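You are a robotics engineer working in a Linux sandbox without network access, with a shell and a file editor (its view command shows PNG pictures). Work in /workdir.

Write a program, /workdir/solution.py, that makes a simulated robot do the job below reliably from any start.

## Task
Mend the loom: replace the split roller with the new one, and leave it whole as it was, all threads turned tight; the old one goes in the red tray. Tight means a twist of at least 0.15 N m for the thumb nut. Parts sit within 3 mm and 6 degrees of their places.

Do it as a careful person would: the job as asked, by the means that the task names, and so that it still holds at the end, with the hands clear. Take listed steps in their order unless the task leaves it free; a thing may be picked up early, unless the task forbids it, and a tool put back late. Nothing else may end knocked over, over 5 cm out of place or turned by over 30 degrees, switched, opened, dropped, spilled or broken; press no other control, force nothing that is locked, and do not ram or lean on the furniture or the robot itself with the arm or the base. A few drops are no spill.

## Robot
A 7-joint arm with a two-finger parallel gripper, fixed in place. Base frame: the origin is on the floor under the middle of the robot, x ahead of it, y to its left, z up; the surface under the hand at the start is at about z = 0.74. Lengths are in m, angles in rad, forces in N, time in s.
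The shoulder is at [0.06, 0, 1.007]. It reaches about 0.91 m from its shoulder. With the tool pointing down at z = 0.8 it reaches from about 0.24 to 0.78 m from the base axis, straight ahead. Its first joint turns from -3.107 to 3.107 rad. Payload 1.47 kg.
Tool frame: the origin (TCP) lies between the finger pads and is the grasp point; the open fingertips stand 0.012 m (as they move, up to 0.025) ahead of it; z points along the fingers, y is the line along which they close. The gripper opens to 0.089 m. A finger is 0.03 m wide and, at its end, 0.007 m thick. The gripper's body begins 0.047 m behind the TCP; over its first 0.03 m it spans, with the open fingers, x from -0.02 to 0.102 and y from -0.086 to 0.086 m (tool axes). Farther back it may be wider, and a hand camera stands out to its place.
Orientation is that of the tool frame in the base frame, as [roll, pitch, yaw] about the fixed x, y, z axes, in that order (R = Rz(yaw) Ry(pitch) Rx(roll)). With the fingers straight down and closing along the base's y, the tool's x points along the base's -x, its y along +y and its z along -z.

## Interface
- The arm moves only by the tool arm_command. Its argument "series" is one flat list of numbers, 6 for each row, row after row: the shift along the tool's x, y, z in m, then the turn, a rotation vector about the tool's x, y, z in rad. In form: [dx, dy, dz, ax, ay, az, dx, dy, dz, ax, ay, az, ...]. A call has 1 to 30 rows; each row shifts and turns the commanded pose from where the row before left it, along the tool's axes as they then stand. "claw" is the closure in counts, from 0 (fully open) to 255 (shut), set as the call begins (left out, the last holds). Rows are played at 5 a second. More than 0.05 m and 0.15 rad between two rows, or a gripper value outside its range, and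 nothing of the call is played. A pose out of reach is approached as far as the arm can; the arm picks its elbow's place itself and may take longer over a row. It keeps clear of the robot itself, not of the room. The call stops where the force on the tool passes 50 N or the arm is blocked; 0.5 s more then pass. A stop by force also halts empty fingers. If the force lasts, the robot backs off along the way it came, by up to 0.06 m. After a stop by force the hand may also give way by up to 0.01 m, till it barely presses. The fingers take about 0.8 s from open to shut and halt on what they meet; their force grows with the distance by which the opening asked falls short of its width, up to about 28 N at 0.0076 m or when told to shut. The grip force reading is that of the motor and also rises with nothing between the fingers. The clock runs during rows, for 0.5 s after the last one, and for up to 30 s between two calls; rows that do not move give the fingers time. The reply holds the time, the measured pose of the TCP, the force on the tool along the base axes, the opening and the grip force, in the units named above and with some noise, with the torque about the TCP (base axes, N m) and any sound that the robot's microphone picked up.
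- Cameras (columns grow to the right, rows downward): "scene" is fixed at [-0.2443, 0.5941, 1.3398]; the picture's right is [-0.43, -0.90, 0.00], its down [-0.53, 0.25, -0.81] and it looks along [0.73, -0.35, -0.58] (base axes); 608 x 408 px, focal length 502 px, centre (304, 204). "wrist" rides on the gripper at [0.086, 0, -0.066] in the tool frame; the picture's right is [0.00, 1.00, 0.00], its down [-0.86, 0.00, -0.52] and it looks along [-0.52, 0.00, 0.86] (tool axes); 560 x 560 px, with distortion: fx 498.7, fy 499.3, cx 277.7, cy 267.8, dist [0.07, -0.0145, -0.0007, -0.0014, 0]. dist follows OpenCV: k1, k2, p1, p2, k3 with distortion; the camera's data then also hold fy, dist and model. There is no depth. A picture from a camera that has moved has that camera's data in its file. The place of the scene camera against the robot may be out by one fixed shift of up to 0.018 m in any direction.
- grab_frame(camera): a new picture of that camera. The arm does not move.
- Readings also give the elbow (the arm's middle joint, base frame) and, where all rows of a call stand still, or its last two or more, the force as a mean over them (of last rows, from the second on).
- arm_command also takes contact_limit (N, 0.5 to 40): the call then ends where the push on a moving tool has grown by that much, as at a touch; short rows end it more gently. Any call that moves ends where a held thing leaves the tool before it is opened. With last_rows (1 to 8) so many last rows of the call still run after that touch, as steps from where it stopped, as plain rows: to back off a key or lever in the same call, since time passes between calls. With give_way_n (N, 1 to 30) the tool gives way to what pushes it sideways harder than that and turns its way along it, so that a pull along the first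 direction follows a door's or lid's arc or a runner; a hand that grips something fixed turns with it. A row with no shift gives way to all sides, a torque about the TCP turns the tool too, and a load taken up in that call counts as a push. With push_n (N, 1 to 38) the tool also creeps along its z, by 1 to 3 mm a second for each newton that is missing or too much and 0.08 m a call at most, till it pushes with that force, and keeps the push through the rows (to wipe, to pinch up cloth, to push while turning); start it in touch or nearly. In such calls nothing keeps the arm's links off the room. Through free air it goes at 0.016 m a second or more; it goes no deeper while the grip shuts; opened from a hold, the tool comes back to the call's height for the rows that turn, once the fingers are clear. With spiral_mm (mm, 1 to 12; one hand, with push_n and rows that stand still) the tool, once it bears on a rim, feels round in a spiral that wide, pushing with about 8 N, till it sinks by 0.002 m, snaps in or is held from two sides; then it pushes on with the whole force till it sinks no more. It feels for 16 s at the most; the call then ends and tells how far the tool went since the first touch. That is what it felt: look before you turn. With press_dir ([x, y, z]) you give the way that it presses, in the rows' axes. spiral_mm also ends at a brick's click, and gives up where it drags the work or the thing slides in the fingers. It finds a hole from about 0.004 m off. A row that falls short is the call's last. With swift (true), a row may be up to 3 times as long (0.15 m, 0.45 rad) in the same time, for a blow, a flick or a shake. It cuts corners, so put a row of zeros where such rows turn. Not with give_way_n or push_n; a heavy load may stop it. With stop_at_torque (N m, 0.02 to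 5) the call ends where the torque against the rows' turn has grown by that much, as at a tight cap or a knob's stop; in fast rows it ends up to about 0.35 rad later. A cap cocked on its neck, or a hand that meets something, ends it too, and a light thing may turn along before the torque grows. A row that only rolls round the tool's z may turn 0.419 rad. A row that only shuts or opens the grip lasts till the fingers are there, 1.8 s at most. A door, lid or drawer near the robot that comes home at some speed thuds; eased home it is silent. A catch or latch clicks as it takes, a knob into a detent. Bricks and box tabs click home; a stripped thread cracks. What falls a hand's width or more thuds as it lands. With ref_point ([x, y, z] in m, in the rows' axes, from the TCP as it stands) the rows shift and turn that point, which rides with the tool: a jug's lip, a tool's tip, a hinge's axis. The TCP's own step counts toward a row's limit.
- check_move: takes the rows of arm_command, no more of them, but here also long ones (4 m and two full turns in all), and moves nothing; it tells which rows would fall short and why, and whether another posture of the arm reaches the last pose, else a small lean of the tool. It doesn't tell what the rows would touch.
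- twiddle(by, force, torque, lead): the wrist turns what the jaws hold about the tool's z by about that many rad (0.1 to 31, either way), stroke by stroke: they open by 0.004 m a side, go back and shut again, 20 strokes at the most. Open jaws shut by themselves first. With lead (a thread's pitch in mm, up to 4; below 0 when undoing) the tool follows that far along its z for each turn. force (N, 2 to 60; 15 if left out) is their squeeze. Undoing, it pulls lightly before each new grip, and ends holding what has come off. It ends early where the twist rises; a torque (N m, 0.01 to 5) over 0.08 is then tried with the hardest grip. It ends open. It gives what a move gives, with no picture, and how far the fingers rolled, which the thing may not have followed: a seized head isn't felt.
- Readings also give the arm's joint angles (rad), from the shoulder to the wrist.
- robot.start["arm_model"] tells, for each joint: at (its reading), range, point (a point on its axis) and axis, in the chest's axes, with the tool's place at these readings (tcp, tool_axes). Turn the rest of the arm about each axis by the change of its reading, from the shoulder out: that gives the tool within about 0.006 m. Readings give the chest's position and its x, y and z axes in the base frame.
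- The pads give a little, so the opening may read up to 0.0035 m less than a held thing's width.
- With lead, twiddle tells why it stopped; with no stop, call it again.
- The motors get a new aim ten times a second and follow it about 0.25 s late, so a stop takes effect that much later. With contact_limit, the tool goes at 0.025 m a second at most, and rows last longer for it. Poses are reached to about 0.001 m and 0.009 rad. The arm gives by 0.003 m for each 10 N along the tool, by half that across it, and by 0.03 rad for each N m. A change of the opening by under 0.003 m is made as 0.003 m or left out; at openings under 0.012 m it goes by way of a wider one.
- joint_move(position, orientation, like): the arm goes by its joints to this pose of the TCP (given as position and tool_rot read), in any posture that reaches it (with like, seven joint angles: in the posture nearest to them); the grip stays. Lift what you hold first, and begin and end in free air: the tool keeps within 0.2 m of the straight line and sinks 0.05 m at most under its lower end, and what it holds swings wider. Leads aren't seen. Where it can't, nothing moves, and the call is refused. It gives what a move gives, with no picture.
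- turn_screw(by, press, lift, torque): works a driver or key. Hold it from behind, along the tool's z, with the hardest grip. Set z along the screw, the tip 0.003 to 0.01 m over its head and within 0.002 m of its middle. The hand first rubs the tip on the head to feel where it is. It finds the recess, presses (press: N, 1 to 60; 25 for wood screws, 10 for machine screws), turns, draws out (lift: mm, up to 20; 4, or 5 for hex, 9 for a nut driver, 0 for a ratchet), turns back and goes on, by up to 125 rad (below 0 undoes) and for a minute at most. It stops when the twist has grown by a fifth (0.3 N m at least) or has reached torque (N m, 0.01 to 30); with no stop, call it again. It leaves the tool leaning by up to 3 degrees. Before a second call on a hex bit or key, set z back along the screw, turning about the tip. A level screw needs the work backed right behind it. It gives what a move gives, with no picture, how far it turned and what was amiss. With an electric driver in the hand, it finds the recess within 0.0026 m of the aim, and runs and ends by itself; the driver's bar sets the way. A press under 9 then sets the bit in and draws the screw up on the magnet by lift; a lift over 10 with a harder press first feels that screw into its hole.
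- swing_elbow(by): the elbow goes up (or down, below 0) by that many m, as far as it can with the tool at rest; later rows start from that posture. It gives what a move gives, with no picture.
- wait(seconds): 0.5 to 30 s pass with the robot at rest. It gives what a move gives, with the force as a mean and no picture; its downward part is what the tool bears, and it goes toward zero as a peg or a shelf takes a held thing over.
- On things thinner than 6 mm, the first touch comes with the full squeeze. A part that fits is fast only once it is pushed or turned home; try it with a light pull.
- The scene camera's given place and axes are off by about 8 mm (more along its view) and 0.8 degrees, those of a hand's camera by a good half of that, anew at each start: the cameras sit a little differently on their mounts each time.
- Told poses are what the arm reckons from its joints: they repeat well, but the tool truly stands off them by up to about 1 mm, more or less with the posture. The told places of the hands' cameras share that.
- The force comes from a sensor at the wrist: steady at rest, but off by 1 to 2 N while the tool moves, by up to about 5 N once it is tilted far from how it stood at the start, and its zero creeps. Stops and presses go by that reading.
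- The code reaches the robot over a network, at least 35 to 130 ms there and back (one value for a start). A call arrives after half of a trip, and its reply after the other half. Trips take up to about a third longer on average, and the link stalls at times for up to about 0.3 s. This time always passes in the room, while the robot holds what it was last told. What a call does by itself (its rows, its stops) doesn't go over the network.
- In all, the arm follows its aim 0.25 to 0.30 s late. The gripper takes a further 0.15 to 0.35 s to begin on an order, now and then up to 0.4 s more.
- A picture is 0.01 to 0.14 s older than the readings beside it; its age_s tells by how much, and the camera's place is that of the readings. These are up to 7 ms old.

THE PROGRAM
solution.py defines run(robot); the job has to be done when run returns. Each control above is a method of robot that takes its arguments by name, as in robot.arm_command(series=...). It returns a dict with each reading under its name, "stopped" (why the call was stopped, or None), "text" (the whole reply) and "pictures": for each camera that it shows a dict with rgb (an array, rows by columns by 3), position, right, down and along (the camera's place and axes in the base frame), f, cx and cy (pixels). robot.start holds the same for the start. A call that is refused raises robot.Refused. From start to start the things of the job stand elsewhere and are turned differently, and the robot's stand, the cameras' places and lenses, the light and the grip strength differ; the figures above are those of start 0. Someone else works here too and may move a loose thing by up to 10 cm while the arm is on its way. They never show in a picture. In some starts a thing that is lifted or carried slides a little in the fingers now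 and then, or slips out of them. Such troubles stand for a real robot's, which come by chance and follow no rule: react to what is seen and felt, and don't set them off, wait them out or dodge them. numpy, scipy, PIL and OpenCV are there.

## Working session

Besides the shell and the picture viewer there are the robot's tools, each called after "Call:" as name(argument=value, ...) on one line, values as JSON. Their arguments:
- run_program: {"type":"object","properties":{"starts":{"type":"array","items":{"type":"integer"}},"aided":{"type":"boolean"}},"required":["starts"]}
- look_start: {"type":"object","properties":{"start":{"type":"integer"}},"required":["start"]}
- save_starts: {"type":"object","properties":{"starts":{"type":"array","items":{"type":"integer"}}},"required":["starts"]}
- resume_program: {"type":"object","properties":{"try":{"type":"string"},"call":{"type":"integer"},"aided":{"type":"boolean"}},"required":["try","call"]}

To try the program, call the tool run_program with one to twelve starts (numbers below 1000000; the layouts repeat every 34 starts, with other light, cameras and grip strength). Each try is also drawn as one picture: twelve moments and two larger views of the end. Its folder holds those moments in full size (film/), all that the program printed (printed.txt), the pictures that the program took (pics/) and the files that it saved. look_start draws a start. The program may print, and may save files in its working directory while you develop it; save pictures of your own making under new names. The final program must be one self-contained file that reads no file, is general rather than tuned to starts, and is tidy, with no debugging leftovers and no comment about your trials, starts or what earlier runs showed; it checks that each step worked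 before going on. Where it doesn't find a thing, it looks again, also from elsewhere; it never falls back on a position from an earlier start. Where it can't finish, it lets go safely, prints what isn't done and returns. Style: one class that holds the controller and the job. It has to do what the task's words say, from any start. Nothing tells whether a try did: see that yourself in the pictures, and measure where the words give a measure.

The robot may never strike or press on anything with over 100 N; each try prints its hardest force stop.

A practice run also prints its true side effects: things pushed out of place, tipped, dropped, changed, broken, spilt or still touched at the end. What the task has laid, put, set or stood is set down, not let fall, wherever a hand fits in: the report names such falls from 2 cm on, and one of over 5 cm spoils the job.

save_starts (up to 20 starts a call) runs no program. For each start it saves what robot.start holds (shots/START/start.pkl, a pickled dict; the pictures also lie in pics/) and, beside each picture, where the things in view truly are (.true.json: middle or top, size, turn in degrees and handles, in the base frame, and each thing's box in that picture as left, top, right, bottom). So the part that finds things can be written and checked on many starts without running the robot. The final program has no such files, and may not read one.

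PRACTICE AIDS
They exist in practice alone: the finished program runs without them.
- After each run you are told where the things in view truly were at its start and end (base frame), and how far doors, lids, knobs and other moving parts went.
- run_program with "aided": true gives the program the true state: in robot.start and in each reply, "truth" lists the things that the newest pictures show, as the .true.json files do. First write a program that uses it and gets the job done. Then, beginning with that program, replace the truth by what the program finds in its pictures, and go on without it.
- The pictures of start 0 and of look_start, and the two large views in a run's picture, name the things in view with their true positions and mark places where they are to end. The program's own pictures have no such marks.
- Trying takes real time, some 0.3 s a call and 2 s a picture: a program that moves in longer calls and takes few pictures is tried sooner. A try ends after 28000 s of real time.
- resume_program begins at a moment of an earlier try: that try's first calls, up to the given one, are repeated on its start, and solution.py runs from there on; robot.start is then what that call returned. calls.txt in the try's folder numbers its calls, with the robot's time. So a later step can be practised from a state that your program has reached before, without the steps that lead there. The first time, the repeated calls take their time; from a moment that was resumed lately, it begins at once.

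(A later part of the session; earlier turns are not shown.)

```bash
cd /workdir && sed -n 420,800p src/main.py
```

```text
        arcs = [np.c_[14 * np.sin(angles), np.full(11, y), 14 * np.cos(angles)] * MM for y in range(-8, 9)]
        blue = lookup(view.rgb, self.project(view, apply(roller.pose, arcs)))[..., 2] + 8
        return np.median(np.minimum(blue[:-10], blue[10:]) / blue[5:-5], axis=1).max() > 1.15

    def confirm(self, views, part, slack, shift=12):
        """Fits a single part; if the pictures do not bear it out, it is left where it was and 0 is returned."""
        before = part.pose
        support = self.fit(views, [part], slack, shift)
        if support > 0.4 and self.colour_share(views[-1], part) > 0.4:
            return support
        part.pose = before
        return 0.0

    def guesses(self, view, kind, height, count=4):
        """Level poses at that height, best first, at which the kind's outline and colour suit a picture from above."""
        level, cell, size, camera = LOOKS[kind].level, 1.5 * MM, 190, self.camera(view)
        middle = camera[:3, 3] + camera[:3, 2] * (height + level - camera[2, 3]) / camera[2, 2]
        ticks = np.arange(-size, size + 1) * cell
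        grid = np.stack([*np.meshgrid(ticks, ticks), np.zeros((len(ticks),) * 2)], -1)
        pixels = self.project(view, middle + grid)
        plan, inside = lookup(view.rgb, pixels), self.in_picture(view, pixels)
        down, right = np.gradient(plan @ CONTRAST, axis=(0, 1))
        field = ((right + 1j * down) ** 2).sum(-1) / (plan.mean(-1) + 40) ** 2
        field *= inside / (abs(field) + 0.04 ** 2)
        real, imaginary = (cv2.GaussianBlur(layer.astype(np.float32), (0, 0), 0.8) for layer in (field.real, field.imag))
        colour = (self.coloured(plan, kind) & inside).astype(np.float32)
        section = [solid._replace(half=solid.half + Z) for solid in SHAPES[kind]
                   if solid.axis != 1 and abs(solid.centre[2] - level) < solid.half[2]] or SHAPES[kind]
        extent = int(max(np.linalg.norm(abs(solid.centre[:2]) + solid.half[:2]) for solid in section) / cell) + 3
        patch = grid[size - extent:size + extent + 1, size - extent:size + extent + 1]
        yaws, scores = np.arange(0, 1 if kind == "nut" else 180, 3) * DEGREE, []
        for yaw in yaws:
            gap = distance(section, patch @ turn(yaw * Z)) / cell
            down, right = np.gradient(gap)
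            rim = np.exp(-gap ** 2) * (right + 1j * down) ** 2
            edge = (cv2.filter2D(real, -1, rim.real) + cv2.filter2D(imaginary, -1, rim.imag)) / abs(rim).sum()
            scores.append(edge * cv2.filter2D(colour, -1, (gap < 0) / (gap < 0).sum()))
        best, which, poses = np.max(scores, axis=0), np.argmax(scores, axis=0), []
        for part in self.others(self.board):
            best[distance(SHAPES[part.kind], apply(inverse(part.pose), middle + grid)) < 0] = 0
        while len(poses) < count and best.max() > 0.15:
            spot = np.unravel_index(np.argmax(best), best.shape)
            poses.append(frame(middle + grid[spot] - level * Z, turn(yaws[which[spot]] * Z)))
            best[np.linalg.norm(grid - grid[spot], axis=-1) < 15 * MM] = 0
        return poses

    def recognise(self, views, part, heights):
        """Searches pictures from above for a part, and gives it the pose that fits best, or None."""
        found = [(0.0, None)]
        for view, height in product(views, heights):
            part.pose = None
            for part.pose in self.guesses(view, part.kind, height):
                support = self.confirm([view], part, self.slack(part, height_known=False), shift=4)
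                if support and (part.kind != "roller" or self.has_ring(view, part)):
                    found.append((support, part.pose))
        part.pose = max(found, key=lambda entry: entry[0])[1]
        return part.pose is not None

    def slack(self, part, height_known=True):
        """How far a part that lies loose may be off; only a roller lies askew, on a batten or over the board's edge."""
        askew = part.kind == "roller"
        height = 6 * MM if askew else 0.3 * MM if height_known else 2 * MM
        return [8 * MM, 8 * MM, height, 0.1 * askew, 0, 0.1 * (part.kind != "nut")]

    # ---------------------------------------------------------------- moving

    def tool(self):
        return frame(self.reading["position"], Rotation.from_euler("xyz", self.reading["tool_rot"]).as_matrix())

    def force(self):
        return np.array(self.reading.get("mean force", self.reading["wrist_force"]), float)

    def outward(self, point):
        return heading(point - self.shoulder)

    def spare_reach(self, pose):
        """How much the arm could still stretch, or fold, with the tool at this pose."""
        wrist = pose[:3, 3] - self.hand_length * pose[:3, 2] - self.shoulder
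        along = wrist @ pose[:3, 2]
        span = np.hypot(along, np.linalg.norm(wrist - along * pose[:3, 2]) - self.hand_offset)
        return min(self.arm_length - span, span - 0.22)

    def play(self, rows, **options):
        """Plays rows of any number; tells whether all ran. Raises Trouble if a held part gets lost."""
        done = True
        for first in range(0, len(rows), 30):
            batch = np.array(rows[first:first + 30], float)
            self.reading = self.robot.arm_command(series=batch.ravel().tolist(), **options)
            for row in batch:
                self.aim = self.aim @ pose_of(row)
            lag = row_of(inverse(self.aim) @ self.tool())
            if self.reading["stopped"] or np.linalg.norm(lag[:3]) > 5 * MM or np.linalg.norm(lag[3:]) > 0.04:
                self.aim, done = self.tool(), False
                break
            if np.linalg.norm(self.force()) < 3:
                self.aim = self.aim @ pose_of(lag / 2)
        if self.held:
            self.held.pose = self.tool() @ self.in_hand
            if self.reading["grip_width"] < HANDLING[self.held.kind].width - 5 * MM:
                part, self.held = self.held, None
                part.lost = True
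                raise Trouble(f"the {part.name} slipped out of the fingers")
        return done

    def coordinates(self, pose, roll=0.0):
        """Place, lean and yaw of a tool pose; the yaw is counted on as the last joint, now at roll, would turn."""
        lean = unit(np.cross(-Z, pose[:3, 2])) * np.arccos(np.clip(-pose[2, 2], -1, 1))
        near = self.outward(pose[:3, 3]) - roll
        return np.r_[pose[:3, 3], lean, near + wrap(heading(turn(-lean) @ pose[:3, 0]) - near)]

    def rows_through(self, goals, stride=0.03):
        """Rows that lead straight from goal to goal and come to rest at each corner."""
        here, rows = self.coordinates(self.aim, self.reading["joint angles"][6]), []
        for goal in goals:
            there = self.coordinates(goal)
            if np.allclose(goal[:3, :3], turn(here[3:6]) @ downward(here[6]), atol=0.2):
                there[6] = here[6] + wrap(there[6] - here[6])
            change = there - here
            length = max(np.linalg.norm(change[:3]) / stride, (np.linalg.norm(change[3:6]) + abs(change[6])) / 0.14)
            if length > 0.2 or goal is goals[-1]:
                poses = [frame(c[:3], turn(c[3:6]) @ downward(c[6])) for c in np.linspace(here, there, int(length) + 2)]
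                rows += [STILL] * bool(rows) + [row_of(inverse(a) @ b) for a, b in zip(poses, poses[1:])]
                here = there
        return rows

    def move(self, *goals, stride=0.03, **options):
        if not self.play(self.rows_through(goals, stride), **options):
            raise Trouble(f"the arm did not arrive: {self.reading['stopped'] or 'out of reach'}")

    def settle(self, goal, tolerance=0.4 * MM):
        """Comes to rest at goal as exactly as the arm can."""
        for _ in range(6):
            miss = row_of(inverse(goal) @ self.tool())
            if np.linalg.norm(miss[:2]) < tolerance and abs(miss[2]) < 0.7 * MM and np.linalg.norm(miss[3:]) < 0.007:
                return
            self.move(goal)

    def raised(self, pose):
        """The nearest pose in reach above this one at which the hand and its load pass over the loom."""
        points = hand_points(self.reading["grip_width"], 0)
        if self.held:
            points = np.vstack([points, apply(self.in_hand, filling(SHAPES[self.held.kind], (2, 2, 2)))])
        pose = lifted(pose, max(0, self.felt() + LOOM_HEIGHT + 15 * MM - apply(pose, points)[:, 2].min()))
        inward = unit((self.shoulder - pose[:3, 3]) * [1, 1, 0])
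        return max((frame(k * inward) @ pose for k in np.arange(0, 0.06, 0.003)), key=lambda p: min(self.spare_reach(p), 0.008))

    def travel(self, goal, **options):
        self.move(self.raised(self.aim), self.raised(goal), goal, **options)

    def claw(self, opening):
        return int(round(255 * (1 - opening / FULL_OPENING)))

    def feel(self, goal, stride, limit=3.0):
        """Moves gently toward goal; tells whether something stood in the way."""
        free, way = self.force(), unit(goal[:3, 3] - self.aim[:3, 3])
        for _ in range(4):
            if self.play(self.rows_through([goal], stride), contact_limit=limit):
                return False
            self.play([STILL] * 2)
            if (free - self.force()) @ way > limit / 2:
                break
        self.move(frame(-way * 0.3 * MM * max((free - self.force()) @ way - 1, 0)) @ self.aim)
        return True

    def look(self, target, range_=0.42, yaw=None, tilt=CAMERA_TILT):
        """Aims the camera at a point, with the hand leaning as little as the reach allows, and takes a picture."""
        sideways = unit(np.cross(target - self.shoulder, Z))
        yaw = self.outward(target) if yaw is None else yaw
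        for more, lean in product((0, 0.06, 0.12), sorted(np.arange(-0.6, 0.9, 0.04), key=abs)):
            axes = turn(lean * sideways) @ downward(yaw) @ turn(tilt * Y)
            pose = frame(target - axes @ apply(self.mount, (range_ + more) * Z), axes)
            if self.spare_reach(pose) > 0.02 and self.clearance(apply(pose, hand_points(FULL_OPENING, 0))) > 0.02:
                self.move(self.raised(self.aim), pose, pose, claw=0)
                return self.snap()
        raise Trouble("there is no pose in reach from which to look")

    # ---------------------------------------------------------------- finding

    def find_board(self):
        """Places the green board roughly, by the scene camera, with its y pointing away from the robot."""
        picture = self.robot.start["pictures"]["scene"]
        for _ in range(3):
            rgb = cv2.GaussianBlur(picture["rgb"].astype(np.float32), (0, 0), 1.2)
            green = np.log(rgb + 8) @ [-0.65, 1, -0.35] * (rgb.max(2) < 235)
            mask = (green > np.percentile(green, [50, 97]).mean()).astype(np.uint8)
            _, labels, stats, _ = cv2.connectedComponentsWithStats(cv2.morphologyEx(mask, cv2.MORPH_OPEN, np.ones((3, 3))))
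            areas = np.r_[0, stats[1:, cv2.CC_STAT_AREA]]
            rows, columns = np.nonzero(areas[labels] > 0.08 * areas.max())
            rays = np.c_[columns - picture["cx"], rows - picture["cy"], np.full(len(rows), picture["f"])]
            rays = rays @ self.told_camera(picture)[:3, :3].T
            points = picture["position"] + rays * (self.felt() - picture["position"][2]) / rays[:, 2:]
            centre, size, angle = cv2.minAreaRect(points[:, :2].astype(np.float32))
            if 0.5 < max(size) < 0.8 and 0.2 < min(size) < 0.4:
                centre, yaw = np.r_[centre, self.felt()], (angle + 90 * (size[0] < size[1])) * DEGREE
                yaw += np.pi * (np.sin(self.outward(centre) - yaw) < 0)
                self.board = self.add("board", "board", frame(centre, turn(yaw * Z)))
                return
            self.move(self.raised(frame(0.15 * Z - 0.1 * Y) @ self.aim))
            picture = self.robot.grab_frame(camera="scene")["pictures"]["scene"]
        raise Trouble("the green board is not to be seen")

    def overviews(self, first=None):
        """Yields pictures from above: of a given point, then of the board, then of the table round it."""
        if first is not None:
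            yield self.look(first, 0.36)
        spots = [(0.22, 0.04), (0, 0.04), (-0.24, 0.04), (-0.42, 0), (-0.26, 0.18), (0, 0.18), (0.26, 0.18),
                 (0.42, 0), (0.22, -0.14), (0, -0.14), (-0.24, -0.14)]
        for x, y in spots:
            yield self.look(apply(self.board.pose, (x, y, 0)), yaw=heading(self.board.pose[:3, 1]))

    def place_loom(self, pose):
        self.loom.pose = pose
        for part in self.assembly()[1:]:
            part.pose = pose @ part.seat

    def recognise_loom(self, view, yaw):
        """Places the loom, pointing roughly along yaw, by a spring bar that shows in the picture."""
        height, parts, found = self.felt() + 62 * MM, self.assembly(), [(0.0, self.loom.pose)]
        for part in parts:
            part.pose = None
        probe = SimpleNamespace(kind="bar")
        for probe.pose in self.guesses(view, "bar", height, count=2):
            for part in parts:
                part.pose = None
            self.fit([view], [probe], [5 * MM, 5 * MM, 0, 0, 0, 0.05], shift=4)
            bar = probe.pose @ spin(np.pi * (np.cos(heading(probe.pose[:3, 0]) - yaw) < 0) * Z)
            for seat in [part.seat for part in parts if part.kind == "bar"]:
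                self.place_loom(bar @ inverse(seat))
                found.append((self.fit([view], parts, [5 * MM, 5 * MM, 10 * MM, 0, 0, 0.03], shift=4), self.loom.pose))
        support, pose = max(found, key=lambda entry: entry[0])
        self.place_loom(frame(pose[:3, 3] * [1, 1, 0] + (height - 62 * MM) * Z, pose[:3, :3]) if support > 0.5 else found[0][1])
        return support > 0.5

    def track_loom(self, view):
        """Brings the loom's pose up to date; raises Trouble if the picture does not show it near where it was."""
        before = self.loom.pose
        if self.fit([view], self.assembly(), [5 * MM, 5 * MM, 0.2 * MM, 0, 0, 0.03]) < 0.42:
            self.place_loom(before)
            self.loom.lost = True
            raise Trouble("the loom is not where it was")

    def find_loom(self):
        yaw = heading(self.loom.pose[:3, 0])
        for view in self.overviews(self.loom.pose[:3, 3]):
            if self.recognise_loom(view, yaw):
                self.loom.lost = False
                return
        raise Trouble("the loom is not to be found")

    def find(self, part):
        """Searches for a loose part: where it was last, then all over the board and round it."""
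        last = part.pose
        rest = HANDLING[part.kind].rest if part.kind in HANDLING else 0
        heights = [self.felt() + rest + step for step in (0, -BOARD_THICKNESS, 18 * MM)]
        part.pose = None
        for view in self.overviews(None if last is None else np.r_[last[:2, 3], self.felt()]):
            if self.recognise([view], part, heights[:1]) or self.recognise([view], part, heights[1:]):
                closer = self.look(part.pose[:3, 3], 0.26)
                if self.confirm([closer], part, self.slack(part, height_known=False)):
                    part.lost = False
                    return
                part.pose = None
        raise Trouble(f"the {part.name} is not to be found")

    def darkness(self, views, end):
        """How much darker the roller at that end of the loom is than the bare wood of the cheeks beside it."""
        def brightness(points):
            points = apply(self.loom.pose, np.array(points) * [end, 1, 1] * MM)
            greys = [lookup(view.rgb, self.project(view, points)[None])[0, self.visible(view, points, self.assembly())]
                     for view in views]
            return np.log(np.median(np.vstack(greys)))
        return brightness(list(product((132, 142), (-58, -52, 52, 58), [62]))) - brightness(list(product((117, 120, 123), range(-36, 37, 8), [55])))

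    def survey(self):
        """Finds all things, and works out from several sides of the loom how the camera truly sits on the hand."""
        self.find_board()
        self.move(lifted(self.aim, max(0, self.felt() + 0.3 - self.aim[2, 3])))
        self.loom = self.add("loom", "frame", self.board.pose)
        self.rollers = {end: self.add("roller", "roller", seat=frame(np.array([120 * end, 0, 41]) * MM)) for end in SIDES}
        self.bars = {end: self.add("spring bar", "bar", seat=frame(np.array([94 * end, 0, 62]) * MM)) for end in SIDES}
        self.nuts = {(end, side): self.add("thumb nut", "nut", seat=frame(np.array([94 * end, 55 * side, 74]) * MM))
                     for end, side in product(SIDES, SIDES)}
        overviews = self.overviews()
        views = [next(overviews) for _ in range(3)]
        if not self.recognise_loom(views[1], heading(self.board.pose[:3, 0])):
            self.find_loom()
        self.end = max(SIDES, key=lambda end: self.darkness(views, end))
        target = apply(self.loom.pose, np.array([94 * self.end, 0, 62]) * MM)
        sides = [(np.pi / 2, 0), (0, CAMERA_TILT), (0, 0.1), (-np.pi / 2, 0)]
        close = [self.look(target, 0.22, heading(self.board.pose[:3, 1]) + yaw, tilt) for yaw, tilt in sides]
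        if self.fit(views + close, self.assembly(), [0.02, 0.02, 0.01, 0, 0, 0.05], 22, [5 * MM] * 3 + [0.01] * 3) < 0.5:
            raise Trouble("the loom does not look the same from all sides")
        self.board.pose[2, 3] = self.felt()
        self.fit(views, [self.board], [0.03, 0.03, 0, 0, 0, 0.03], shift=50)
        self.old = self.rollers[self.end]
        self.old.name = "split roller"
        self.tray, self.new = self.add("tray", "tray"), self.add("new roller", "roller")
        for part, height in ((self.tray, self.felt()), (self.new, self.felt() + HANDLING["roller"].rest)):
            if not self.recognise(views, part, [height]):
                self.find(part)
        self.new.home = self.old.home

    def check(self, view, part):
        """Brings a part's pose up to date; raises Trouble if the picture does not show it near where it was."""
        if part.seat is not None:
            self.track_loom(view)
        elif not self.confirm([view], part, self.slack(part)):
            part.lost = True
            raise Trouble(f"the {part.name} is not where it was")

    def sits(self, view, part, seat):
        """Whether the picture shows the part at that seat in the loom."""
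        before, part.pose = part.pose, self.loom.pose @ seat
        support = self.confirm([view], part, [2 * MM, 2 * MM, 2 * MM, 0.03, 0, 0.03], shift=4)
        miss = row_of(inverse(self.loom.pose @ seat) @ part.pose)
        part.pose = before
        return bool(support) and np.all(abs(miss[:3]) < np.array([2.5, 3.5, 2.5]) * MM)

    def relocate(self, part):
        """Finds a lost part again; it may have fallen into its seat."""
        taken = any(other.seat is not None and other.home is part.home for other in self.others(part))
        if part.home is not None and not taken:
            seat = lifted(part.home, THREAD_TURNS * LEAD * (part.kind == "nut"))
            last, part.pose = part.pose, None
            view = self.look(apply(self.loom.pose, seat[:3, 3]), 0.22, tilt=0.2)
            part.pose = last
            self.track_loom(view)
            if self.sits(view, part, seat):
                part.seat, part.pose, part.lost = seat, self.loom.pose @ seat, False
                return
        self.find(part)

    # ---------------------------------------------------------------- choosing grasps

    def grip_of(self, kind, pitch, depth, offset=0, play=16):
        """The tool's pose in the part's frame, pitched about the line along which the fingers close."""
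        handling, axes = HANDLING[kind], downward(np.pi / 2) @ turn(pitch * DEGREE * Y)
        cost = abs(pitch) / 8 + abs(offset) / 16 + (handling.depths[0] - depth) / 3 + (play < 16) / 2
        if kind != "roller":
            depth -= 15 * np.sin(pitch * DEGREE)
        spot = handling.level * Z + offset * MM * Y
        return Grip(cost, frame(spot - (finger_reach(handling.width) - depth * MM) * axes[:, 2], axes), handling.width + play * MM)

    def equivalents(self, kind, pose):
        """The poses, each with a cost, in which a part looks the same as in this one."""
        if kind != "roller":
            return [(0, pose @ spin(yaw * DEGREE * Z)) for yaw in range(0, 360, 30 if kind == "nut" else 180)]
        across = unit(np.cross(pose[:3, 1], Z))
        pose = frame(pose[:3, 3], np.column_stack([across, pose[:3, 1], np.cross(across, pose[:3, 1])]))
        return [(abs(roll) / 8, pose @ spin(yaw * Z) @ spin(roll * DEGREE * Y)) for roll in range(-32, 33, 4) for yaw in (0, np.pi)]

    def awkwardness(self, tool, points, part):
        """What it costs to work with the tool at this pose: infinite if it is out of reach or meets something."""
        back = tool @ frame(-HOVER * Z)
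        spare = min(self.spare_reach(pose) for pose in (tool, back, lifted(tool, HANDLING[part.kind].entry + 10 * MM)))
        roll = abs(self.coordinates(tool)[6] - self.outward(tool[:3, 3]))
        if spare < 6 * MM or roll > 2.4:
            return np.inf
        room = self.clearance(np.vstack([apply(tool, points), apply(back, points)]), part)
        return np.inf if room < -0.5 * MM else roll / 3 + max(0, 2 - spare / (10 * MM)) + max(0, 5 - room / MM)

    def easiest(self, part, grip, poses, limit=np.inf):
        """Of the part's poses, each with a cost, the one that is cheapest with this grip: its cost and the pose."""
        points, best = hand_points(grip.opening, HANDLING[part.kind].width), (limit, None)
        options = [(cost + more, twin) for cost, pose in poses for more, twin in self.equivalents(part.kind, pose)]
        for cost, pose in sorted(options, key=lambda option: option[0]):
            if cost < best[0]:
                best = min(best, (cost + self.awkwardness(pose @ grip.pose, points, part), pose), key=lambda option: option[0])
        return best

    def plan(self, part, goals, pitches=None):
        """The grip that best suits both where the part is and one of the goals, with the pose to take it in, or None."""
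        handling, best = HANDLING[part.kind], (np.inf, None)
        grips = [self.grip_of(part.kind, *choice) for choice in product(pitches or handling.pitches, handling.depths, handling.offsets, (16, 8))]
        for grip in sorted(grips, key=lambda grip: grip.cost):
            here, pose = self.easiest(part, grip, [(grip.cost, part.pose)], best[0])
            if pose is not None:
                cost, goal = self.easiest(part, grip, [(here + cost, goal) for cost, goal in goals], best[0])
                if goal is not None:
                    best = cost, (grip, pose)
        return best[1]
```

```bash
cd /workdir && sed -n 800,1170p src/main.py; cat src/dev.py build.py
```

```text
        return best[1]

    def parking(self, part):
        """Free places on the felt along the board's near edge, the nearer the cheaper."""
        points, spots = filling(SHAPES[part.kind], (5, 5, 2)), []
        for x in np.arange(-0.26, 0.27, 0.02):
            pose = self.board.pose @ frame((x, -0.1, HANDLING[part.kind].rest), turn(np.pi / 2 * Z))
            if self.room(apply(pose, points), self.others(part, self.board)) > 30 * MM:
                spots.append((np.linalg.norm(pose[:3, 3] - part.pose[:3, 3]) / 0.05, pose))
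        return spots

    def in_tray(self):
        return [(abs(x) / 10, self.tray.pose @ frame(np.array([x, 0, 18]) * MM)) for x in (0, -12, 12)]

    # ---------------------------------------------------------------- handling

    def approach(self, part, grip, goal):
        """Hovers with open fingers over the place where the part is to be gripped, and checks that it is there."""
        self.grip = grip
        self.travel(goal @ frame(-HOVER * Z), claw=self.claw(grip.opening))
        self.play([STILL])
        self.check(self.snap(), part)

    def reach_in(self, part, goal):
        self.settle(goal @ frame(-25 * MM * Z))
        self.feel(goal, 3 * MM)
        if np.linalg.norm(self.tool()[:3, 3] - goal[:3, 3]) > 3.5 * MM:
            raise Trouble(f"the fingers met something on their way to the {part.name}")

    def close_on(self, part):
        self.play([STILL], claw=255)
        if abs(self.reading["grip_width"] - HANDLING[part.kind].width) > 3 * MM:
            part.lost = part.seat is None
            raise Trouble(f"the fingers did not close on the {part.name}")

    def hold(self, part):
        """Notes that the part now rides in the fingers, which have centred it between them."""
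        seen = row_of(self.grip.pose @ inverse(self.tool()) @ part.pose)
        self.in_hand = inverse(self.grip.pose) @ pose_of(seen * [0, 1, 1, 1, 0, 0])
        self.held, part.seat = part, None

    def pick(self, part, goals, pitches=None):
        """Takes up a part with a grip that suits the goals; if there is none, it is first moved to a handier place."""
        for _ in range(4):
            if part.kind == "roller" and part.seat is None:
                self.check(self.look(part.pose[:3, 3], 0.26), part)
            direct = self.plan(part, goals, pitches)
            chosen = direct or self.plan(part, self.parking(part))
            if not chosen:
                raise Trouble(f"there is no way to grip the {part.name}")
            grip, planned = chosen
            twin = inverse(part.pose) @ planned
            self.approach(part, grip, planned @ grip.pose)
            if np.linalg.norm(part.pose[:3, 3] - planned[:3, 3]) > 5 * MM:
                continue
            pose = part.pose @ twin
            self.reach_in(part, pose @ grip.pose)
            self.close_on(part)
            entry = HANDLING[part.kind].entry * (part.seat is not None)
            part.pose = pose
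            self.hold(part)
            if self.feel(lifted(self.aim, entry + 8 * MM), 4 * MM, limit=5):
                raise Trouble(f"the {part.name} does not come up")
            if direct:
                return
            self.set_down(self.parking(part))
        raise Trouble(f"the {part.name} does not stay in one place")

    def check_grip(self, view):
        """Measures anew how the held part sits in the fingers; returns how far it has slid."""
        part, before = self.held, self.in_hand
        part.pose = view.tool @ before
        if part.kind == "nut":
            self.fit([view], [part], [0.5 * MM, 5 * MM, 0, 0, 0, 0], shift=30)
        if part.kind != "nut" or np.linalg.norm((inverse(view.tool) @ part.pose - before)[:3, 3]) > 1.5 * MM:
            self.fit([view], [part], [0.5 * MM, 5 * MM, 5 * MM, 0.2, 0, 0.005], shift=30)
        self.in_hand = inverse(view.tool) @ part.pose
        return np.linalg.norm((self.in_hand - before)[:3, 3])

    def carry(self, goals, height):
        """Carries the held part to that height over the easiest of the goals; returns that goal and a picture."""
        _, goal = self.easiest(self.held, self.grip._replace(pose=inverse(self.in_hand)), goals)
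        if goal is None:
            raise Trouble(f"the {self.held.name} cannot be put in place as it is held")
        self.travel(lifted(goal, height) @ inverse(self.in_hand))
        self.play([STILL])
        return goal, self.snap()

    def let_go(self):
        self.held = None
        self.play([STILL], claw=self.claw(self.grip.opening))
        self.move(self.aim @ frame(-45 * MM * Z), self.aim @ frame(-45 * MM * Z))

    def set_down(self, goals):
        """Lowers the held part at one of the goals till it rests, and lets go."""
        part = self.held
        goal, view = self.carry(goals, 30 * MM)
        self.check_grip(view)
        goal = goal @ inverse(self.in_hand)
        self.feel(lifted(goal, 6 * MM), 4 * MM)
        if not self.feel(lifted(goal, -6 * MM), 1 * MM) or self.tool()[2, 3] > goal[2, 3] + 6 * MM:
            raise Trouble(f"the {part.name} did not come to rest where it should")
        self.let_go()
        part.pose = goal @ self.in_hand
        part.lost = not self.confirm([self.snap()], part, self.slack(part))

    def insert(self, seat, goal=None):
        """Lowers the held part into a seat of the loom, and checks by its depth that it has gone in."""
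        part, entry = self.held, HANDLING[self.held.kind].entry
        if goal is None:
            goal, view = self.carry([(0, self.loom.pose @ seat)], entry + 10 * MM)
        else:
            self.travel(lifted(goal, entry + 10 * MM) @ inverse(self.in_hand))
            self.play([STILL])
            view = self.snap()
        seat = inverse(self.loom.pose) @ goal
        for attempt in range(3):
            if self.check_grip(view) > 1.5 * MM and part.kind == "nut":
                raise Trouble(f"the {part.name} has slid in the fingers")
            self.track_loom(view)
            goal = self.loom.pose @ seat @ inverse(self.in_hand)
            self.settle(lifted(goal, entry + 3 * MM))
            touched = self.feel(lifted(goal, -3 * MM), 0.7 * MM if part.kind == "nut" else 1.3 * MM)
            tolerance = min(entry / 2, 3 * MM)
            if attempt and self.tool()[2, 3] > goal[2, 3] + tolerance:
                self.play([STILL] * 10, push_n=5, spiral_mm=4, press_dir=(-self.aim[2, :3]).tolist())
                self.aim = self.tool()
            if touched and self.tool()[2, 3] < goal[2, 3] + tolerance:
                return
            self.move(lifted(goal, entry + 10 * MM), lifted(goal, entry + 10 * MM), stride=10 * MM)
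            view = self.snap()
        raise Trouble(f"the {part.name} does not go into its place")

    # ---------------------------------------------------------------- turning nuts

    def nut_pose(self, place, roll):
        """The pose of an upright nut in which the gripping hand's camera stands at roll from straight outward."""
        return frame(place, turn((self.outward(place) + roll - np.pi / 2) * Z))

    def stroke_for(self, nut):
        """The hand's pitch (degrees) and the sweep (rad) with which the nut can be turned on its stud."""
        place = apply(self.loom.pose, nut.home[:3, 3] + 20 * MM * Z)
        for pitch, sweep in STROKES:
            grip = self.grip_of("nut", pitch, 0)
            if all(self.spare_reach(self.nut_pose(place, side * sweep * DEGREE / 2) @ grip.pose) > 10 * MM for side in SIDES):
                return pitch, sweep * DEGREE
        raise Trouble("a thumb nut is out of reach")

    def nut_grip(self, nut, pitch):
        """A grip on a nut on its stud, as deep as the spring under the fingertips allows."""
        rise = (nut.seat[2, 3] - nut.home[2, 3]) / MM
        return self.grip_of("nut", pitch, min(3.5 + rise + 15 * np.sin(pitch * DEGREE), HANDLING["nut"].depths[0]), play=11)

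    def roll(self, nut):
        return self.coordinates(self.tool(), self.reading["joint angles"][6])[6] - self.outward(nut.pose[:3, 3])

    def twist(self, nut, angle, pace=0.41, lead=LEAD, **options):
        """Turns the hand about the nut's axis, anticlockwise from above, following the thread; returns how far it got."""
        leans = abs(self.grip.pose[2, 2]) < 0.9999
        count = int(abs(angle) / (min(pace, 0.14) if leans else pace)) + 1
        screw = frame(lead * angle / FULL_TURN / count * Z, turn(angle / count * Z))
        before = self.roll(nut)
        self.play([row_of(inverse(self.grip.pose) @ screw @ self.grip.pose)] * count, **options)
        turned = self.roll(nut) - before
        if nut.seat is not None:
            nut.seat = lifted(nut.seat, lead * turned / FULL_TURN)
            nut.seat[2, 3] = np.clip(nut.seat[2, 3], nut.home[2, 3], nut.home[2, 3] + THREAD_TURNS * LEAD)
            nut.pose = self.loom.pose @ nut.seat
        return turned

    def grip_nut(self, nut, pitch, roll):
        """Comes to a nut on its stud and grips it, with the hand at that roll."""
        grip = self.nut_grip(nut, pitch)
        self.approach(nut, grip, self.nut_pose(nut.pose[:3, 3], roll) @ grip.pose)
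        self.reach_in(nut, self.nut_pose(nut.pose[:3, 3], roll) @ grip.pose)
        self.regrip(nut, pitch, roll)

    def regrip(self, nut, pitch, roll):
        """Opens, turns the hand to that roll and grips the nut again."""
        if self.reading["grip_width"] < self.grip.opening - 4 * MM:
            self.play([STILL], claw=self.claw(HANDLING["nut"].width + 11 * MM))
            self.twist(nut, roll - self.roll(nut), lead=0)
        self.grip = self.nut_grip(nut, pitch)
        self.settle(self.nut_pose(nut.pose[:3, 3], roll) @ self.grip.pose, 0.7 * MM)
        self.no_torque = self.reading["ft_torque"][2]
        self.close_on(nut)

    def held_by_thread(self):
        """Pulls lightly on the gripped nut; if it does not come, the hand goes back down."""
        before = self.aim
        if self.feel(lifted(before, 5 * MM), 0.6 * MM):
            self.move(before)
            return True
        return False

    def unscrew(self, nut):
        """Turns a nut till it comes off its stud, and holds it."""
        pitch, sweep = self.stroke_for(nut)
        self.grip_nut(nut, pitch, -sweep / 2)
        for _ in range(int((THREAD_TURNS + 4) * FULL_TURN / sweep)):
            if self.twist(nut, sweep) < sweep / 2:
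                raise Trouble("the thumb nut does not turn")
            if nut.seat[2, 3] - nut.home[2, 3] > (THREAD_TURNS - 0.1) * LEAD and not self.held_by_thread():
                self.held, self.in_hand, nut.seat = nut, inverse(self.grip.pose), None
                self.move(lifted(self.aim, 8 * MM))
                return
            self.regrip(nut, pitch, -sweep / 2)
        raise Trouble("the thumb nut does not come off")

    def start_thread(self, nut, pitch, sweep):
        """Sets the held nut on its stud and turns it till the thread holds it."""
        seat = lifted(nut.home, THREAD_TURNS * LEAD)
        for _ in range(3):
            self.insert(seat, self.nut_pose(apply(self.loom.pose, seat[:3, 3]), sweep / 2))
            turned = self.twist(nut, -sweep, stop_at_torque=0.15)
            if self.held_by_thread():
                self.held, nut.seat = None, lifted(seat, LEAD * turned / FULL_TURN)
                nut.pose = self.loom.pose @ nut.seat
                return
            self.move(lifted(self.aim, 8 * MM))
        raise Trouble("the thumb nut's thread does not take")

    def tighten(self, nut, pitch, sweep):
        """Runs the gripped nut down, briskly while it is far from its seat, and ends in small steps at the full twist."""
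        twists = [0.0]
        for _ in range(150):
            left = self.roll(nut) + sweep / 2
            if left < 0.15:
                self.regrip(nut, pitch, sweep / 2)
                left = sweep
            to_seat = (nut.seat[2, 3] - nut.home[2, 3]) / LEAD * FULL_TURN - 1.5
            if twists[-1] > 0.08:
                self.twist(nut, -0.05)
            elif to_seat > 0.5:
                self.twist(nut, -min(left, to_seat), stop_at_torque=0.15)
            else:
                self.twist(nut, -left, pace=0.1, stop_at_torque=0.15)
            twists.append(self.reading["ft_torque"][2] - self.no_torque)
            if min(twists[-2:]) > TIGHT or twists[-1] > 1.25 * TIGHT:
                return
        raise Trouble("the thumb nut does not get tight")

    # ---------------------------------------------------------------- the job

    def take_off(self, part):
        """Takes a nut or the bar off the loom and lays it aside."""
        if part.seat is not None:
            if part.kind == "nut":
                self.unscrew(part)
            else:
                self.pick(part, self.parking(part))
            self.set_down(self.parking(part))

    def scrap(self, roller):
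        """Lays a roller in the tray, unless it lies there."""
        if not self.lies_in_tray(roller):
            self.check(self.look(self.tray.pose[:3, 3], 0.3), self.tray)
            self.pick(roller, self.in_tray())
            self.set_down(self.in_tray())
            if roller.lost or not self.lies_in_tray(roller):
                raise Trouble(f"the {roller.name} is not to be seen in the tray")

    def lies_in_tray(self, roller):
        ends = apply(inverse(self.tray.pose) @ roller.pose, [-64 * MM * Y, 64 * MM * Y])
        return np.all(abs(ends) < np.array([47, 84, 24]) * MM)

    def put_in(self, part):
        """Puts the roller or the bar in its place in the loom."""
        if part.seat is None:
            self.pick(part, [(0, self.loom.pose @ part.home)])
            self.insert(part.home)
            self.let_go()
            part.lost, view = True, self.snap()
            part.pose = self.loom.pose @ part.home
            self.track_loom(view)
            if not self.sits(view, part, part.home):
                raise Trouble(f"the {part.name} does not sit right")
            part.seat, part.lost = part.home, False

    def fasten(self, nut):
        """Puts a nut on its stud, unless it is there, and turns it tight."""
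        pitch, sweep = self.stroke_for(nut)
        if nut.seat is None:
            self.pick(nut, [(0, self.loom.pose @ nut.home)], [pitch])
            self.start_thread(nut, pitch, sweep)
            self.regrip(nut, pitch, sweep / 2)
        else:
            self.grip_nut(nut, pitch, min(sweep / 2, 1.0))
        self.tighten(nut, pitch, sweep)
        self.let_go()
        view = self.snap()
        self.track_loom(view)
        if not self.sits(view, nut, nut.home):
            raise Trouble("the thumb nut is tight but not down on the bar")
        nut.seat = nut.home

    def inspect(self):
        """Looks once more at the mended end and the tray, and takes the hand away."""
        view = self.look(self.bars[self.end].pose[:3, 3], 0.24, tilt=0.2)
        self.track_loom(view)
        wrong = [part.name for part in (self.new, self.bars[self.end], *(self.nuts[self.end, side] for side in SIDES))
                 if not self.sits(view, part, part.home)]
        view = self.look(self.tray.pose[:3, 3], 0.36)
        if not (self.recognise([view], self.old, [self.tray.pose[2, 3] + 18 * MM]) and self.lies_in_tray(self.old)):
            wrong.append(self.old.name)
        if wrong:
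            raise Trouble("not seen in place: " + ", ".join(wrong))

    def stand_clear(self):
        """Sets down what the hand holds, opens it and lifts it clear."""
        self.aim = self.tool()
        if self.held:
            self.move(lifted(self.aim, 10 * MM))
            self.set_down(self.parking(self.held))
        elif self.grip and self.aim[2, 3] < self.raised(self.aim)[2, 3]:
            self.let_go()
        self.move(self.raised(self.aim))

    def persist(self, action, *parts):
        """Does a step; after trouble it stands clear, finds what is lost and tries again."""
        trouble = None
        for _ in range(ATTEMPTS):
            try:
                if trouble:
                    self.stand_clear()
                if self.loom.lost:
                    self.find_loom()
                for part in self.parts:
                    if part.lost:
                        self.relocate(part)
                return action(*parts)
            except Trouble as latest:
                trouble = latest
                print(f"Trying again: {trouble}.")
        raise trouble

    def mend(self):
        left = ["find the loom and its parts", "mend the loom"]
        try:
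            self.survey()
            bar, order = self.bars[self.end], sorted(SIDES, key=lambda side: self.spare_reach(self.nuts[self.end, side].pose @ spin(np.pi * X)), reverse=True)
            near, far = (self.nuts[self.end, side] for side in order)
            steps = [("take off the near thumb nut", self.take_off, near),
                     ("take off the far thumb nut", self.take_off, far),
                     ("take off the spring bar", self.take_off, bar),
                     ("lay the split roller in the tray", self.scrap, self.old),
                     ("put in the new roller", self.put_in, self.new),
                     ("put back the spring bar", self.put_in, bar),
                     ("screw on the far thumb nut", self.fasten, far),
                     ("screw on the near thumb nut", self.fasten, near),
                     *(("tighten a thumb nut at the other end", self.fasten, self.nuts[-self.end, side]) for side in order),
                     ("check the result", self.inspect)]
            for number, (_, action, *parts) in enumerate(steps):
                left = [title for title, *_ in steps[number:]]
                self.persist(action, *parts)
            print("The loom is mended.")
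        except (Trouble, self.robot.Refused) as trouble:
            print(f"Stopped: {trouble}. Not done: {'; '.join(left)}.")
            try:
                self.stand_clear()
            except (Trouble, self.robot.Refused) as trouble:
                print(f"The hand is not clear: {trouble}.")


def run(robot):
    LoomMender(robot).mend()


# ------------------------------------------------------------------ development wrapper (not part of the final program)
import copy, pickle, time, traceback
np.set_printoptions(suppress=True, precision=1, linewidth=220)
SKIP = ('time_s','position','tool_rot','wrist_force','ft_torque','grip_width','grasp_force','joint angles','elbow','chest position','chest axes',"joints allow a turn about the tool's z of",'mean force')
class Spy:
    def __init__(s, robot):
        s.robot, s.start, s.Refused, s.calls, s.n, s.truth, s.t = robot, robot.start, robot.Refused, CALLS0, 0, [], 0
        s.log = open('log.txt', 'w')
    def say(s, *a):
        print(f'[{s.calls} {s.t:.0f}s]', *a, file=s.log, flush=True)
    def arm_command(s, **k):
        r = s.robot.arm_command(**k); s.calls += 1; s.t = r['time_s']
        extra = [l[:200] for l in r['text'].split('\n') if l.split(':')[0] not in SKIP and l.strip()]
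        o = {a: b for a, b in k.items() if a != 'series'}
        s.say('      .', len(k['series']) // 6, o or '', np.array(r['position']) * 1000, 'F', r.get('mean force', r['wrist_force']), 'T', r['ft_torque'][2], 'w', r['grip_width'], 'q7', r['joint angles'][6], extra or '')
        return r
    def grab_frame(s, **k):
        r = s.robot.grab_frame(**k); s.calls += 1; s.n += 1; s.truth = r.get('truth', [])
        return r
NAMES = {'frame': ['loom frame'], 'bar': ['spring bar'], 'nut': ['thumb nut'], 'roller': ['roller', 'split roller'], 'tray': ['red tray'], 'board': ['green project board']}
MID = {'frame': .0415, 'bar': .009, 'nut': .008, 'roller': 0, 'tray': .011, 'board': -.004}
class Dev(LoomMender):
    def state(s):
        return {k: v for k, v in s.__dict__.items() if k != 'robot'}
    def err(s, part):
        if part.pose is None: return None
        c = apply(part.pose, MID[part.kind] * Z)
        T = [np.array(t['centre']) for t in s.robot.truth if t['name'] in NAMES[part.kind] and 'centre' in t]
        return (c - min(T, key=lambda t: np.linalg.norm(t - c))) * 1000 if T else None
    def snap(s):
        v = super().snap(); v.n = s.robot.n
        d = dict(lens={**v.lens, 'rgb': cv2.imencode('.jpg', v.lens['rgb'][..., ::-1], [cv2.IMWRITE_JPEG_QUALITY, 97])[1]}, opening=v.opening, truth=s.robot.truth,
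                 parts=[vars(p) for p in s.parts], error=s.camera_error, mount=s.mount, in_hand=s.in_hand, held=[i for i, p in enumerate(s.parts) if p is s.held])
        pickle.dump(d, open(f'v{s.robot.n:03d}.pkl', 'wb')); s.robot.say('    snap', s.robot.n)
        return v
    def fit(s, views, parts, slack, *a, **k):
        b = parts[0].pose; r = super().fit(views, parts, slack, *a, **k)
        s.robot.say('    fit', [v.n for v in views], parts[0].kind, len(parts), round(float(r), 2), 'moved', row_of(inverse(b) @ parts[0].pose) * 1000, 'err', s.err(parts[0]))
        return r
def traced(name):
    def f(s, *a, **k):
        s.robot.say(' >', name, *[x.name for x in a if hasattr(x, 'name')]); t = time.process_time()
        try: r = getattr(LoomMender, name)(s, *a, **k)
        except Trouble as e: s.robot.say(' !', name, e); raise
        if name == 'plan' and r: s.robot.say('   plan', round(r[0].cost, 2), row_of(r[0].pose @ inverse(frame(axes=downward(np.pi / 2)))) * 1000, r[0].opening, 'spin', round(float(np.degrees(np.arcsin(r[1][2, 0]))), 1), 'cpu', round(time.process_time() - t, 1))
        elif isinstance(r, (bool, float, np.floating, np.bool_)) or name == 'stroke_for': s.robot.say('   =', name, r)
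        return r
    setattr(Dev, name, f)
for n in 'survey find find_loom relocate plan pick set_down insert unscrew start_thread tighten held_by_thread sits check_grip colour_share has_ring darkness stand_clear stroke_for let_go'.split(): traced(n)
def persist(s, action, *parts):
    s.count = getattr(s, 'count', 0) + 1
    if s.count < getattr(s, 'skip_to', 0): return
    pickle.dump((s.robot.calls, s.count, {k: v for k, v in s.state().items() if k not in ('grip', 'reading')}), open(f'state{s.count}.pkl', 'wb'))
    s.robot.say('STEP', s.count, action.__name__, *[p.name for p in parts])
    return LoomMender.persist(s, action, *parts)
Dev.persist = persist
def run(robot):
    d = Dev(Spy(robot))
    if RESUME:
        import base64
        _, count, st = pickle.loads(base64.b64decode(RESUME))
        st.pop('aim'); d.__dict__.update(st); d.count, d.skip_to, d.survey = 0, count, lambda: None
    try: d.mend()
    except Exception: print(traceback.format_exc()[-1500:])
    d.robot.say('END')
import sys,pickle,base64
s=open('src/main.py').read()
if len(sys.argv)>1 and sys.argv[1]=='final':
    open('solution.py','w').write(s); sys.exit()
res,calls=None,0
if len(sys.argv)>1:
    b=open(sys.argv[1],'rb').read(); calls=pickle.loads(b)[0]; res=base64.b64encode(b).decode(); print('resume at call',calls)
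open('solution.py','w').write(s+f'\nRESUME={res!r}\nCALLS0={calls}\n'+open('src/dev.py').read())
```

```bash
cd /workdir && awk -F'[][ ]' '$2>=228 && $2<=243' runs/014_start0/log.txt | cut -c1-260; echo ......; awk -F'[][ ]' '$2>=0 && $2<=22' runs/014_start0/log.txt | grep "      \. " | cut -c1-200
```

```text
[228 381s]     snap 27
[228 381s]     fit [27] frame 5 0.48 moved [-0.1  0.1 -0.1  0.   0.   0.3] err [0.3 1.2 0.6]
[228 381s]  > sits new roller
[228 381s]     fit [27] roller 1 0.68 moved [-0.3  0.3  0.9 13.7 -0.  -3.9] err [-0.   1.6  1. ]
[228 381s]  > colour_share new roller
[228 381s]    = colour_share 0.9722222222222222
[228 381s]    = sits True
[228 381s] STEP 6 put_in spring bar
[228 381s]  > pick spring bar
[228 381s]  > plan spring bar
[228 381s]    plan 0.0 [ 0.   0.  27.3  0.   0.   0. ] 0.032 spin 0.0 cpu 0.0
[229 385s]       . 17 {'claw': 163} [339.5 297.9 840.4] F [0.4, 0.3, -0.1] T -0.01 w 0.0324 q7 -1.536 
[230 386s]       . 1  [339.5 297.9 840.3] F [0.48, 0.05, 0.22] T -0.01 w 0.0324 q7 -1.534 
[231 386s]     snap 28
[231 386s]     fit [28] bar 1 0.67 moved [-0.1  0.2 -0.1 -0.   0.   0.4] err [-0.8  1.   0.4]
[231 386s]  > colour_share spring bar
[231 386s]    = colour_share 0.8269230769230769
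[232 387s]       . 2  [339.5 298.5 804.9] F [0.7, 0.0, 0.3] T -0.01 w 0.0324 q7 -1.649 
[233 388s]       . 1  [339.2 298.1 804.6] F [0.7, 0.1, 0.1] T 0.0 w 0.0324 q7 -1.649 
[234 390s]       . 9 {'contact_limit': 3.0} [338.9 298.3 779.4] F [0.4, 0.0, 0.2] T 0.0 w 0.0324 q7 -1.744 
[235 391s]       . 1 {'claw': 255} [338.8 298.2 779.3] F [0.65, -0.06, 0.29] T -0.01 w 0.0159 q7 -1.747 
[236 393s]       . 3 {'contact_limit': 5} [339.1 297.7 787.7] F [0.7, 0.0, -0.3] T -0.01 w 0.0159 q7 -1.719 
[236 393s]  > insert
[237 395s]       . 19  [371.  301.  883.5] F [0.4, -0.2, 0.0] T -0.01 w 0.0 q7 -1.302 ['heard: thud', 'stopped in row 8: the held thing left the tool; the commanded pose is now the measured one']
[237 395s]  ! insert the spring bar slipped out of the fingers
[237 395s]  > stand_clear
[238 395s]       . 1  [370.8 300.9 883.6] F [0.47, -0.07, 0.2] T 0.0 w 0.0 q7 -1.302 
[238 395s]  > relocate spring bar
[239 399s]       . 14 {'claw': 0} [515.6 315.  939.1] F [0.75, 0.18, 0.21] T 0.01 w 0.0884 q7 -0.225 
[240 399s]     snap 29
[240 399s]     fit [29] frame 6 0.62 moved [-0.1 -0.2  0.1  0.   0.  -0.3] err [0.1 1.1 0.7]
[240 399s]  > sits spring bar
[240 399s]     fit [29] bar 1 0.19 moved [ -1.6   0.7   1.  -32.9   0.    3.9] err [167.   15.3  63.2]
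[240 399s]    = sits False
[240 399s]  > find spring bar
[241 402s]       . 9 {'claw': 0} [ 342.1  272.3 1010.9] F [0.05, -0.3, -0.32] T 0.03 w 0.0884 q7 0.482 
[242 402s]     snap 30
[242 402s]     fit [30] bar 1 0.7 moved [0.6 0.3 1.  0.  0.  6.2] err [-0.2  0.9  1.1]
[242 402s]  > colour_share spring bar
[242 402s]    = colour_share 0.8910256410256411
[242 402s]     fit [30] bar 1 0.41 moved [-0.2 -0.   0.5  0.   0.   8.3] err [-12.6 -10.4   0.7]
[242 402s]  > colour_share spring bar
[242 402s]    = colour_share 0.6153846153846154
[242 402s]     fit [30] bar 1 0.36 moved [0.7 0.7 0.5 0.  0.  8.1] err [11.6 11.7  0.7]
[243 406s]       . 6 {'claw': 0} [331.6 285.3 915.8] F [0.51, 0.28, -0.33] T 0.02 w 0.0884 q7 0.471 
......
[1 1s]       . 1  [ 419.8  330.6 1065.1] F [-0.03, 0.0, 0.01] T 0.0 w 0.0888 q7 -2.398 
[2 6s]       . 23 {'claw': 0} [ 618.2  179.  1071.1] F [0.12, -0.18, -0.4] T 0.01 w 0.0888 q7 -0.78 
[4 9s]       . 10 {'claw': 0} [ 462.1  335.6 1070.5] F [-0.22, 0.03, -0.57] T 0.0 w 0.0888 q7 -0.19 
[6 11s]       . 10 {'claw': 0} [ 293.1  505.1 1070.1] F [-0.14, -0.08, -0.56] T 0.02 w 0.0888 q7 0.55 
[8 18s]       . 18 {'claw': 0} [496.9 334.2 936.1] F [0.38, -0.48, -0.23] T 0.0 w 0.0888 q7 -1.644 
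[10 22s]       . 18 {'claw': 0} [486.6 286.7 933.4] F [-0.05, -0.31, -0.26] T -0.01 w 0.0888 q7 -0.564 
[12 24s]       . 6 {'claw': 0} [525.1 326.3 939.2] F [0.17, -0.07, -0.09] T 0.0 w 0.0888 q7 -0.147 
[14 28s]       . 14 {'claw': 0} [534.1 296.2 936. ] F [-0.08, 0.01, 0.02] T -0.01 w 0.0888 q7 1.346 
[16 44s]       . 10 {'claw': 152} [476.  273.7 918.6] F [0.14, -0.03, -0.07] T 0.0 w 0.036 q7 2.346 
[17 45s]       . 1  [476.1 273.8 918.6] F [0.33, 0.06, -0.01] T 0.0 w 0.036 q7 2.346 
[19 46s]       . 2  [477.5 274.1 884. ] F [0.2, -0.2, 0.3] T 0.0 w 0.036 q7 2.34 
[20 47s]       . 1  [477.1 273.8 883.5] F [0.3, -0.1, 0.1] T 0.0 w 0.036 q7 2.34 
[21 48s]       . 1  [475.9 274.3 883.7] F [0.2, 0.0, 0.1] T 0.0 w 0.036 q7 2.342 
[22 49s]       . 1  [477.  273.6 883.8] F [0.2, 0.1, 0.0] T 0.0 w 0.036 q7 2.34 
```

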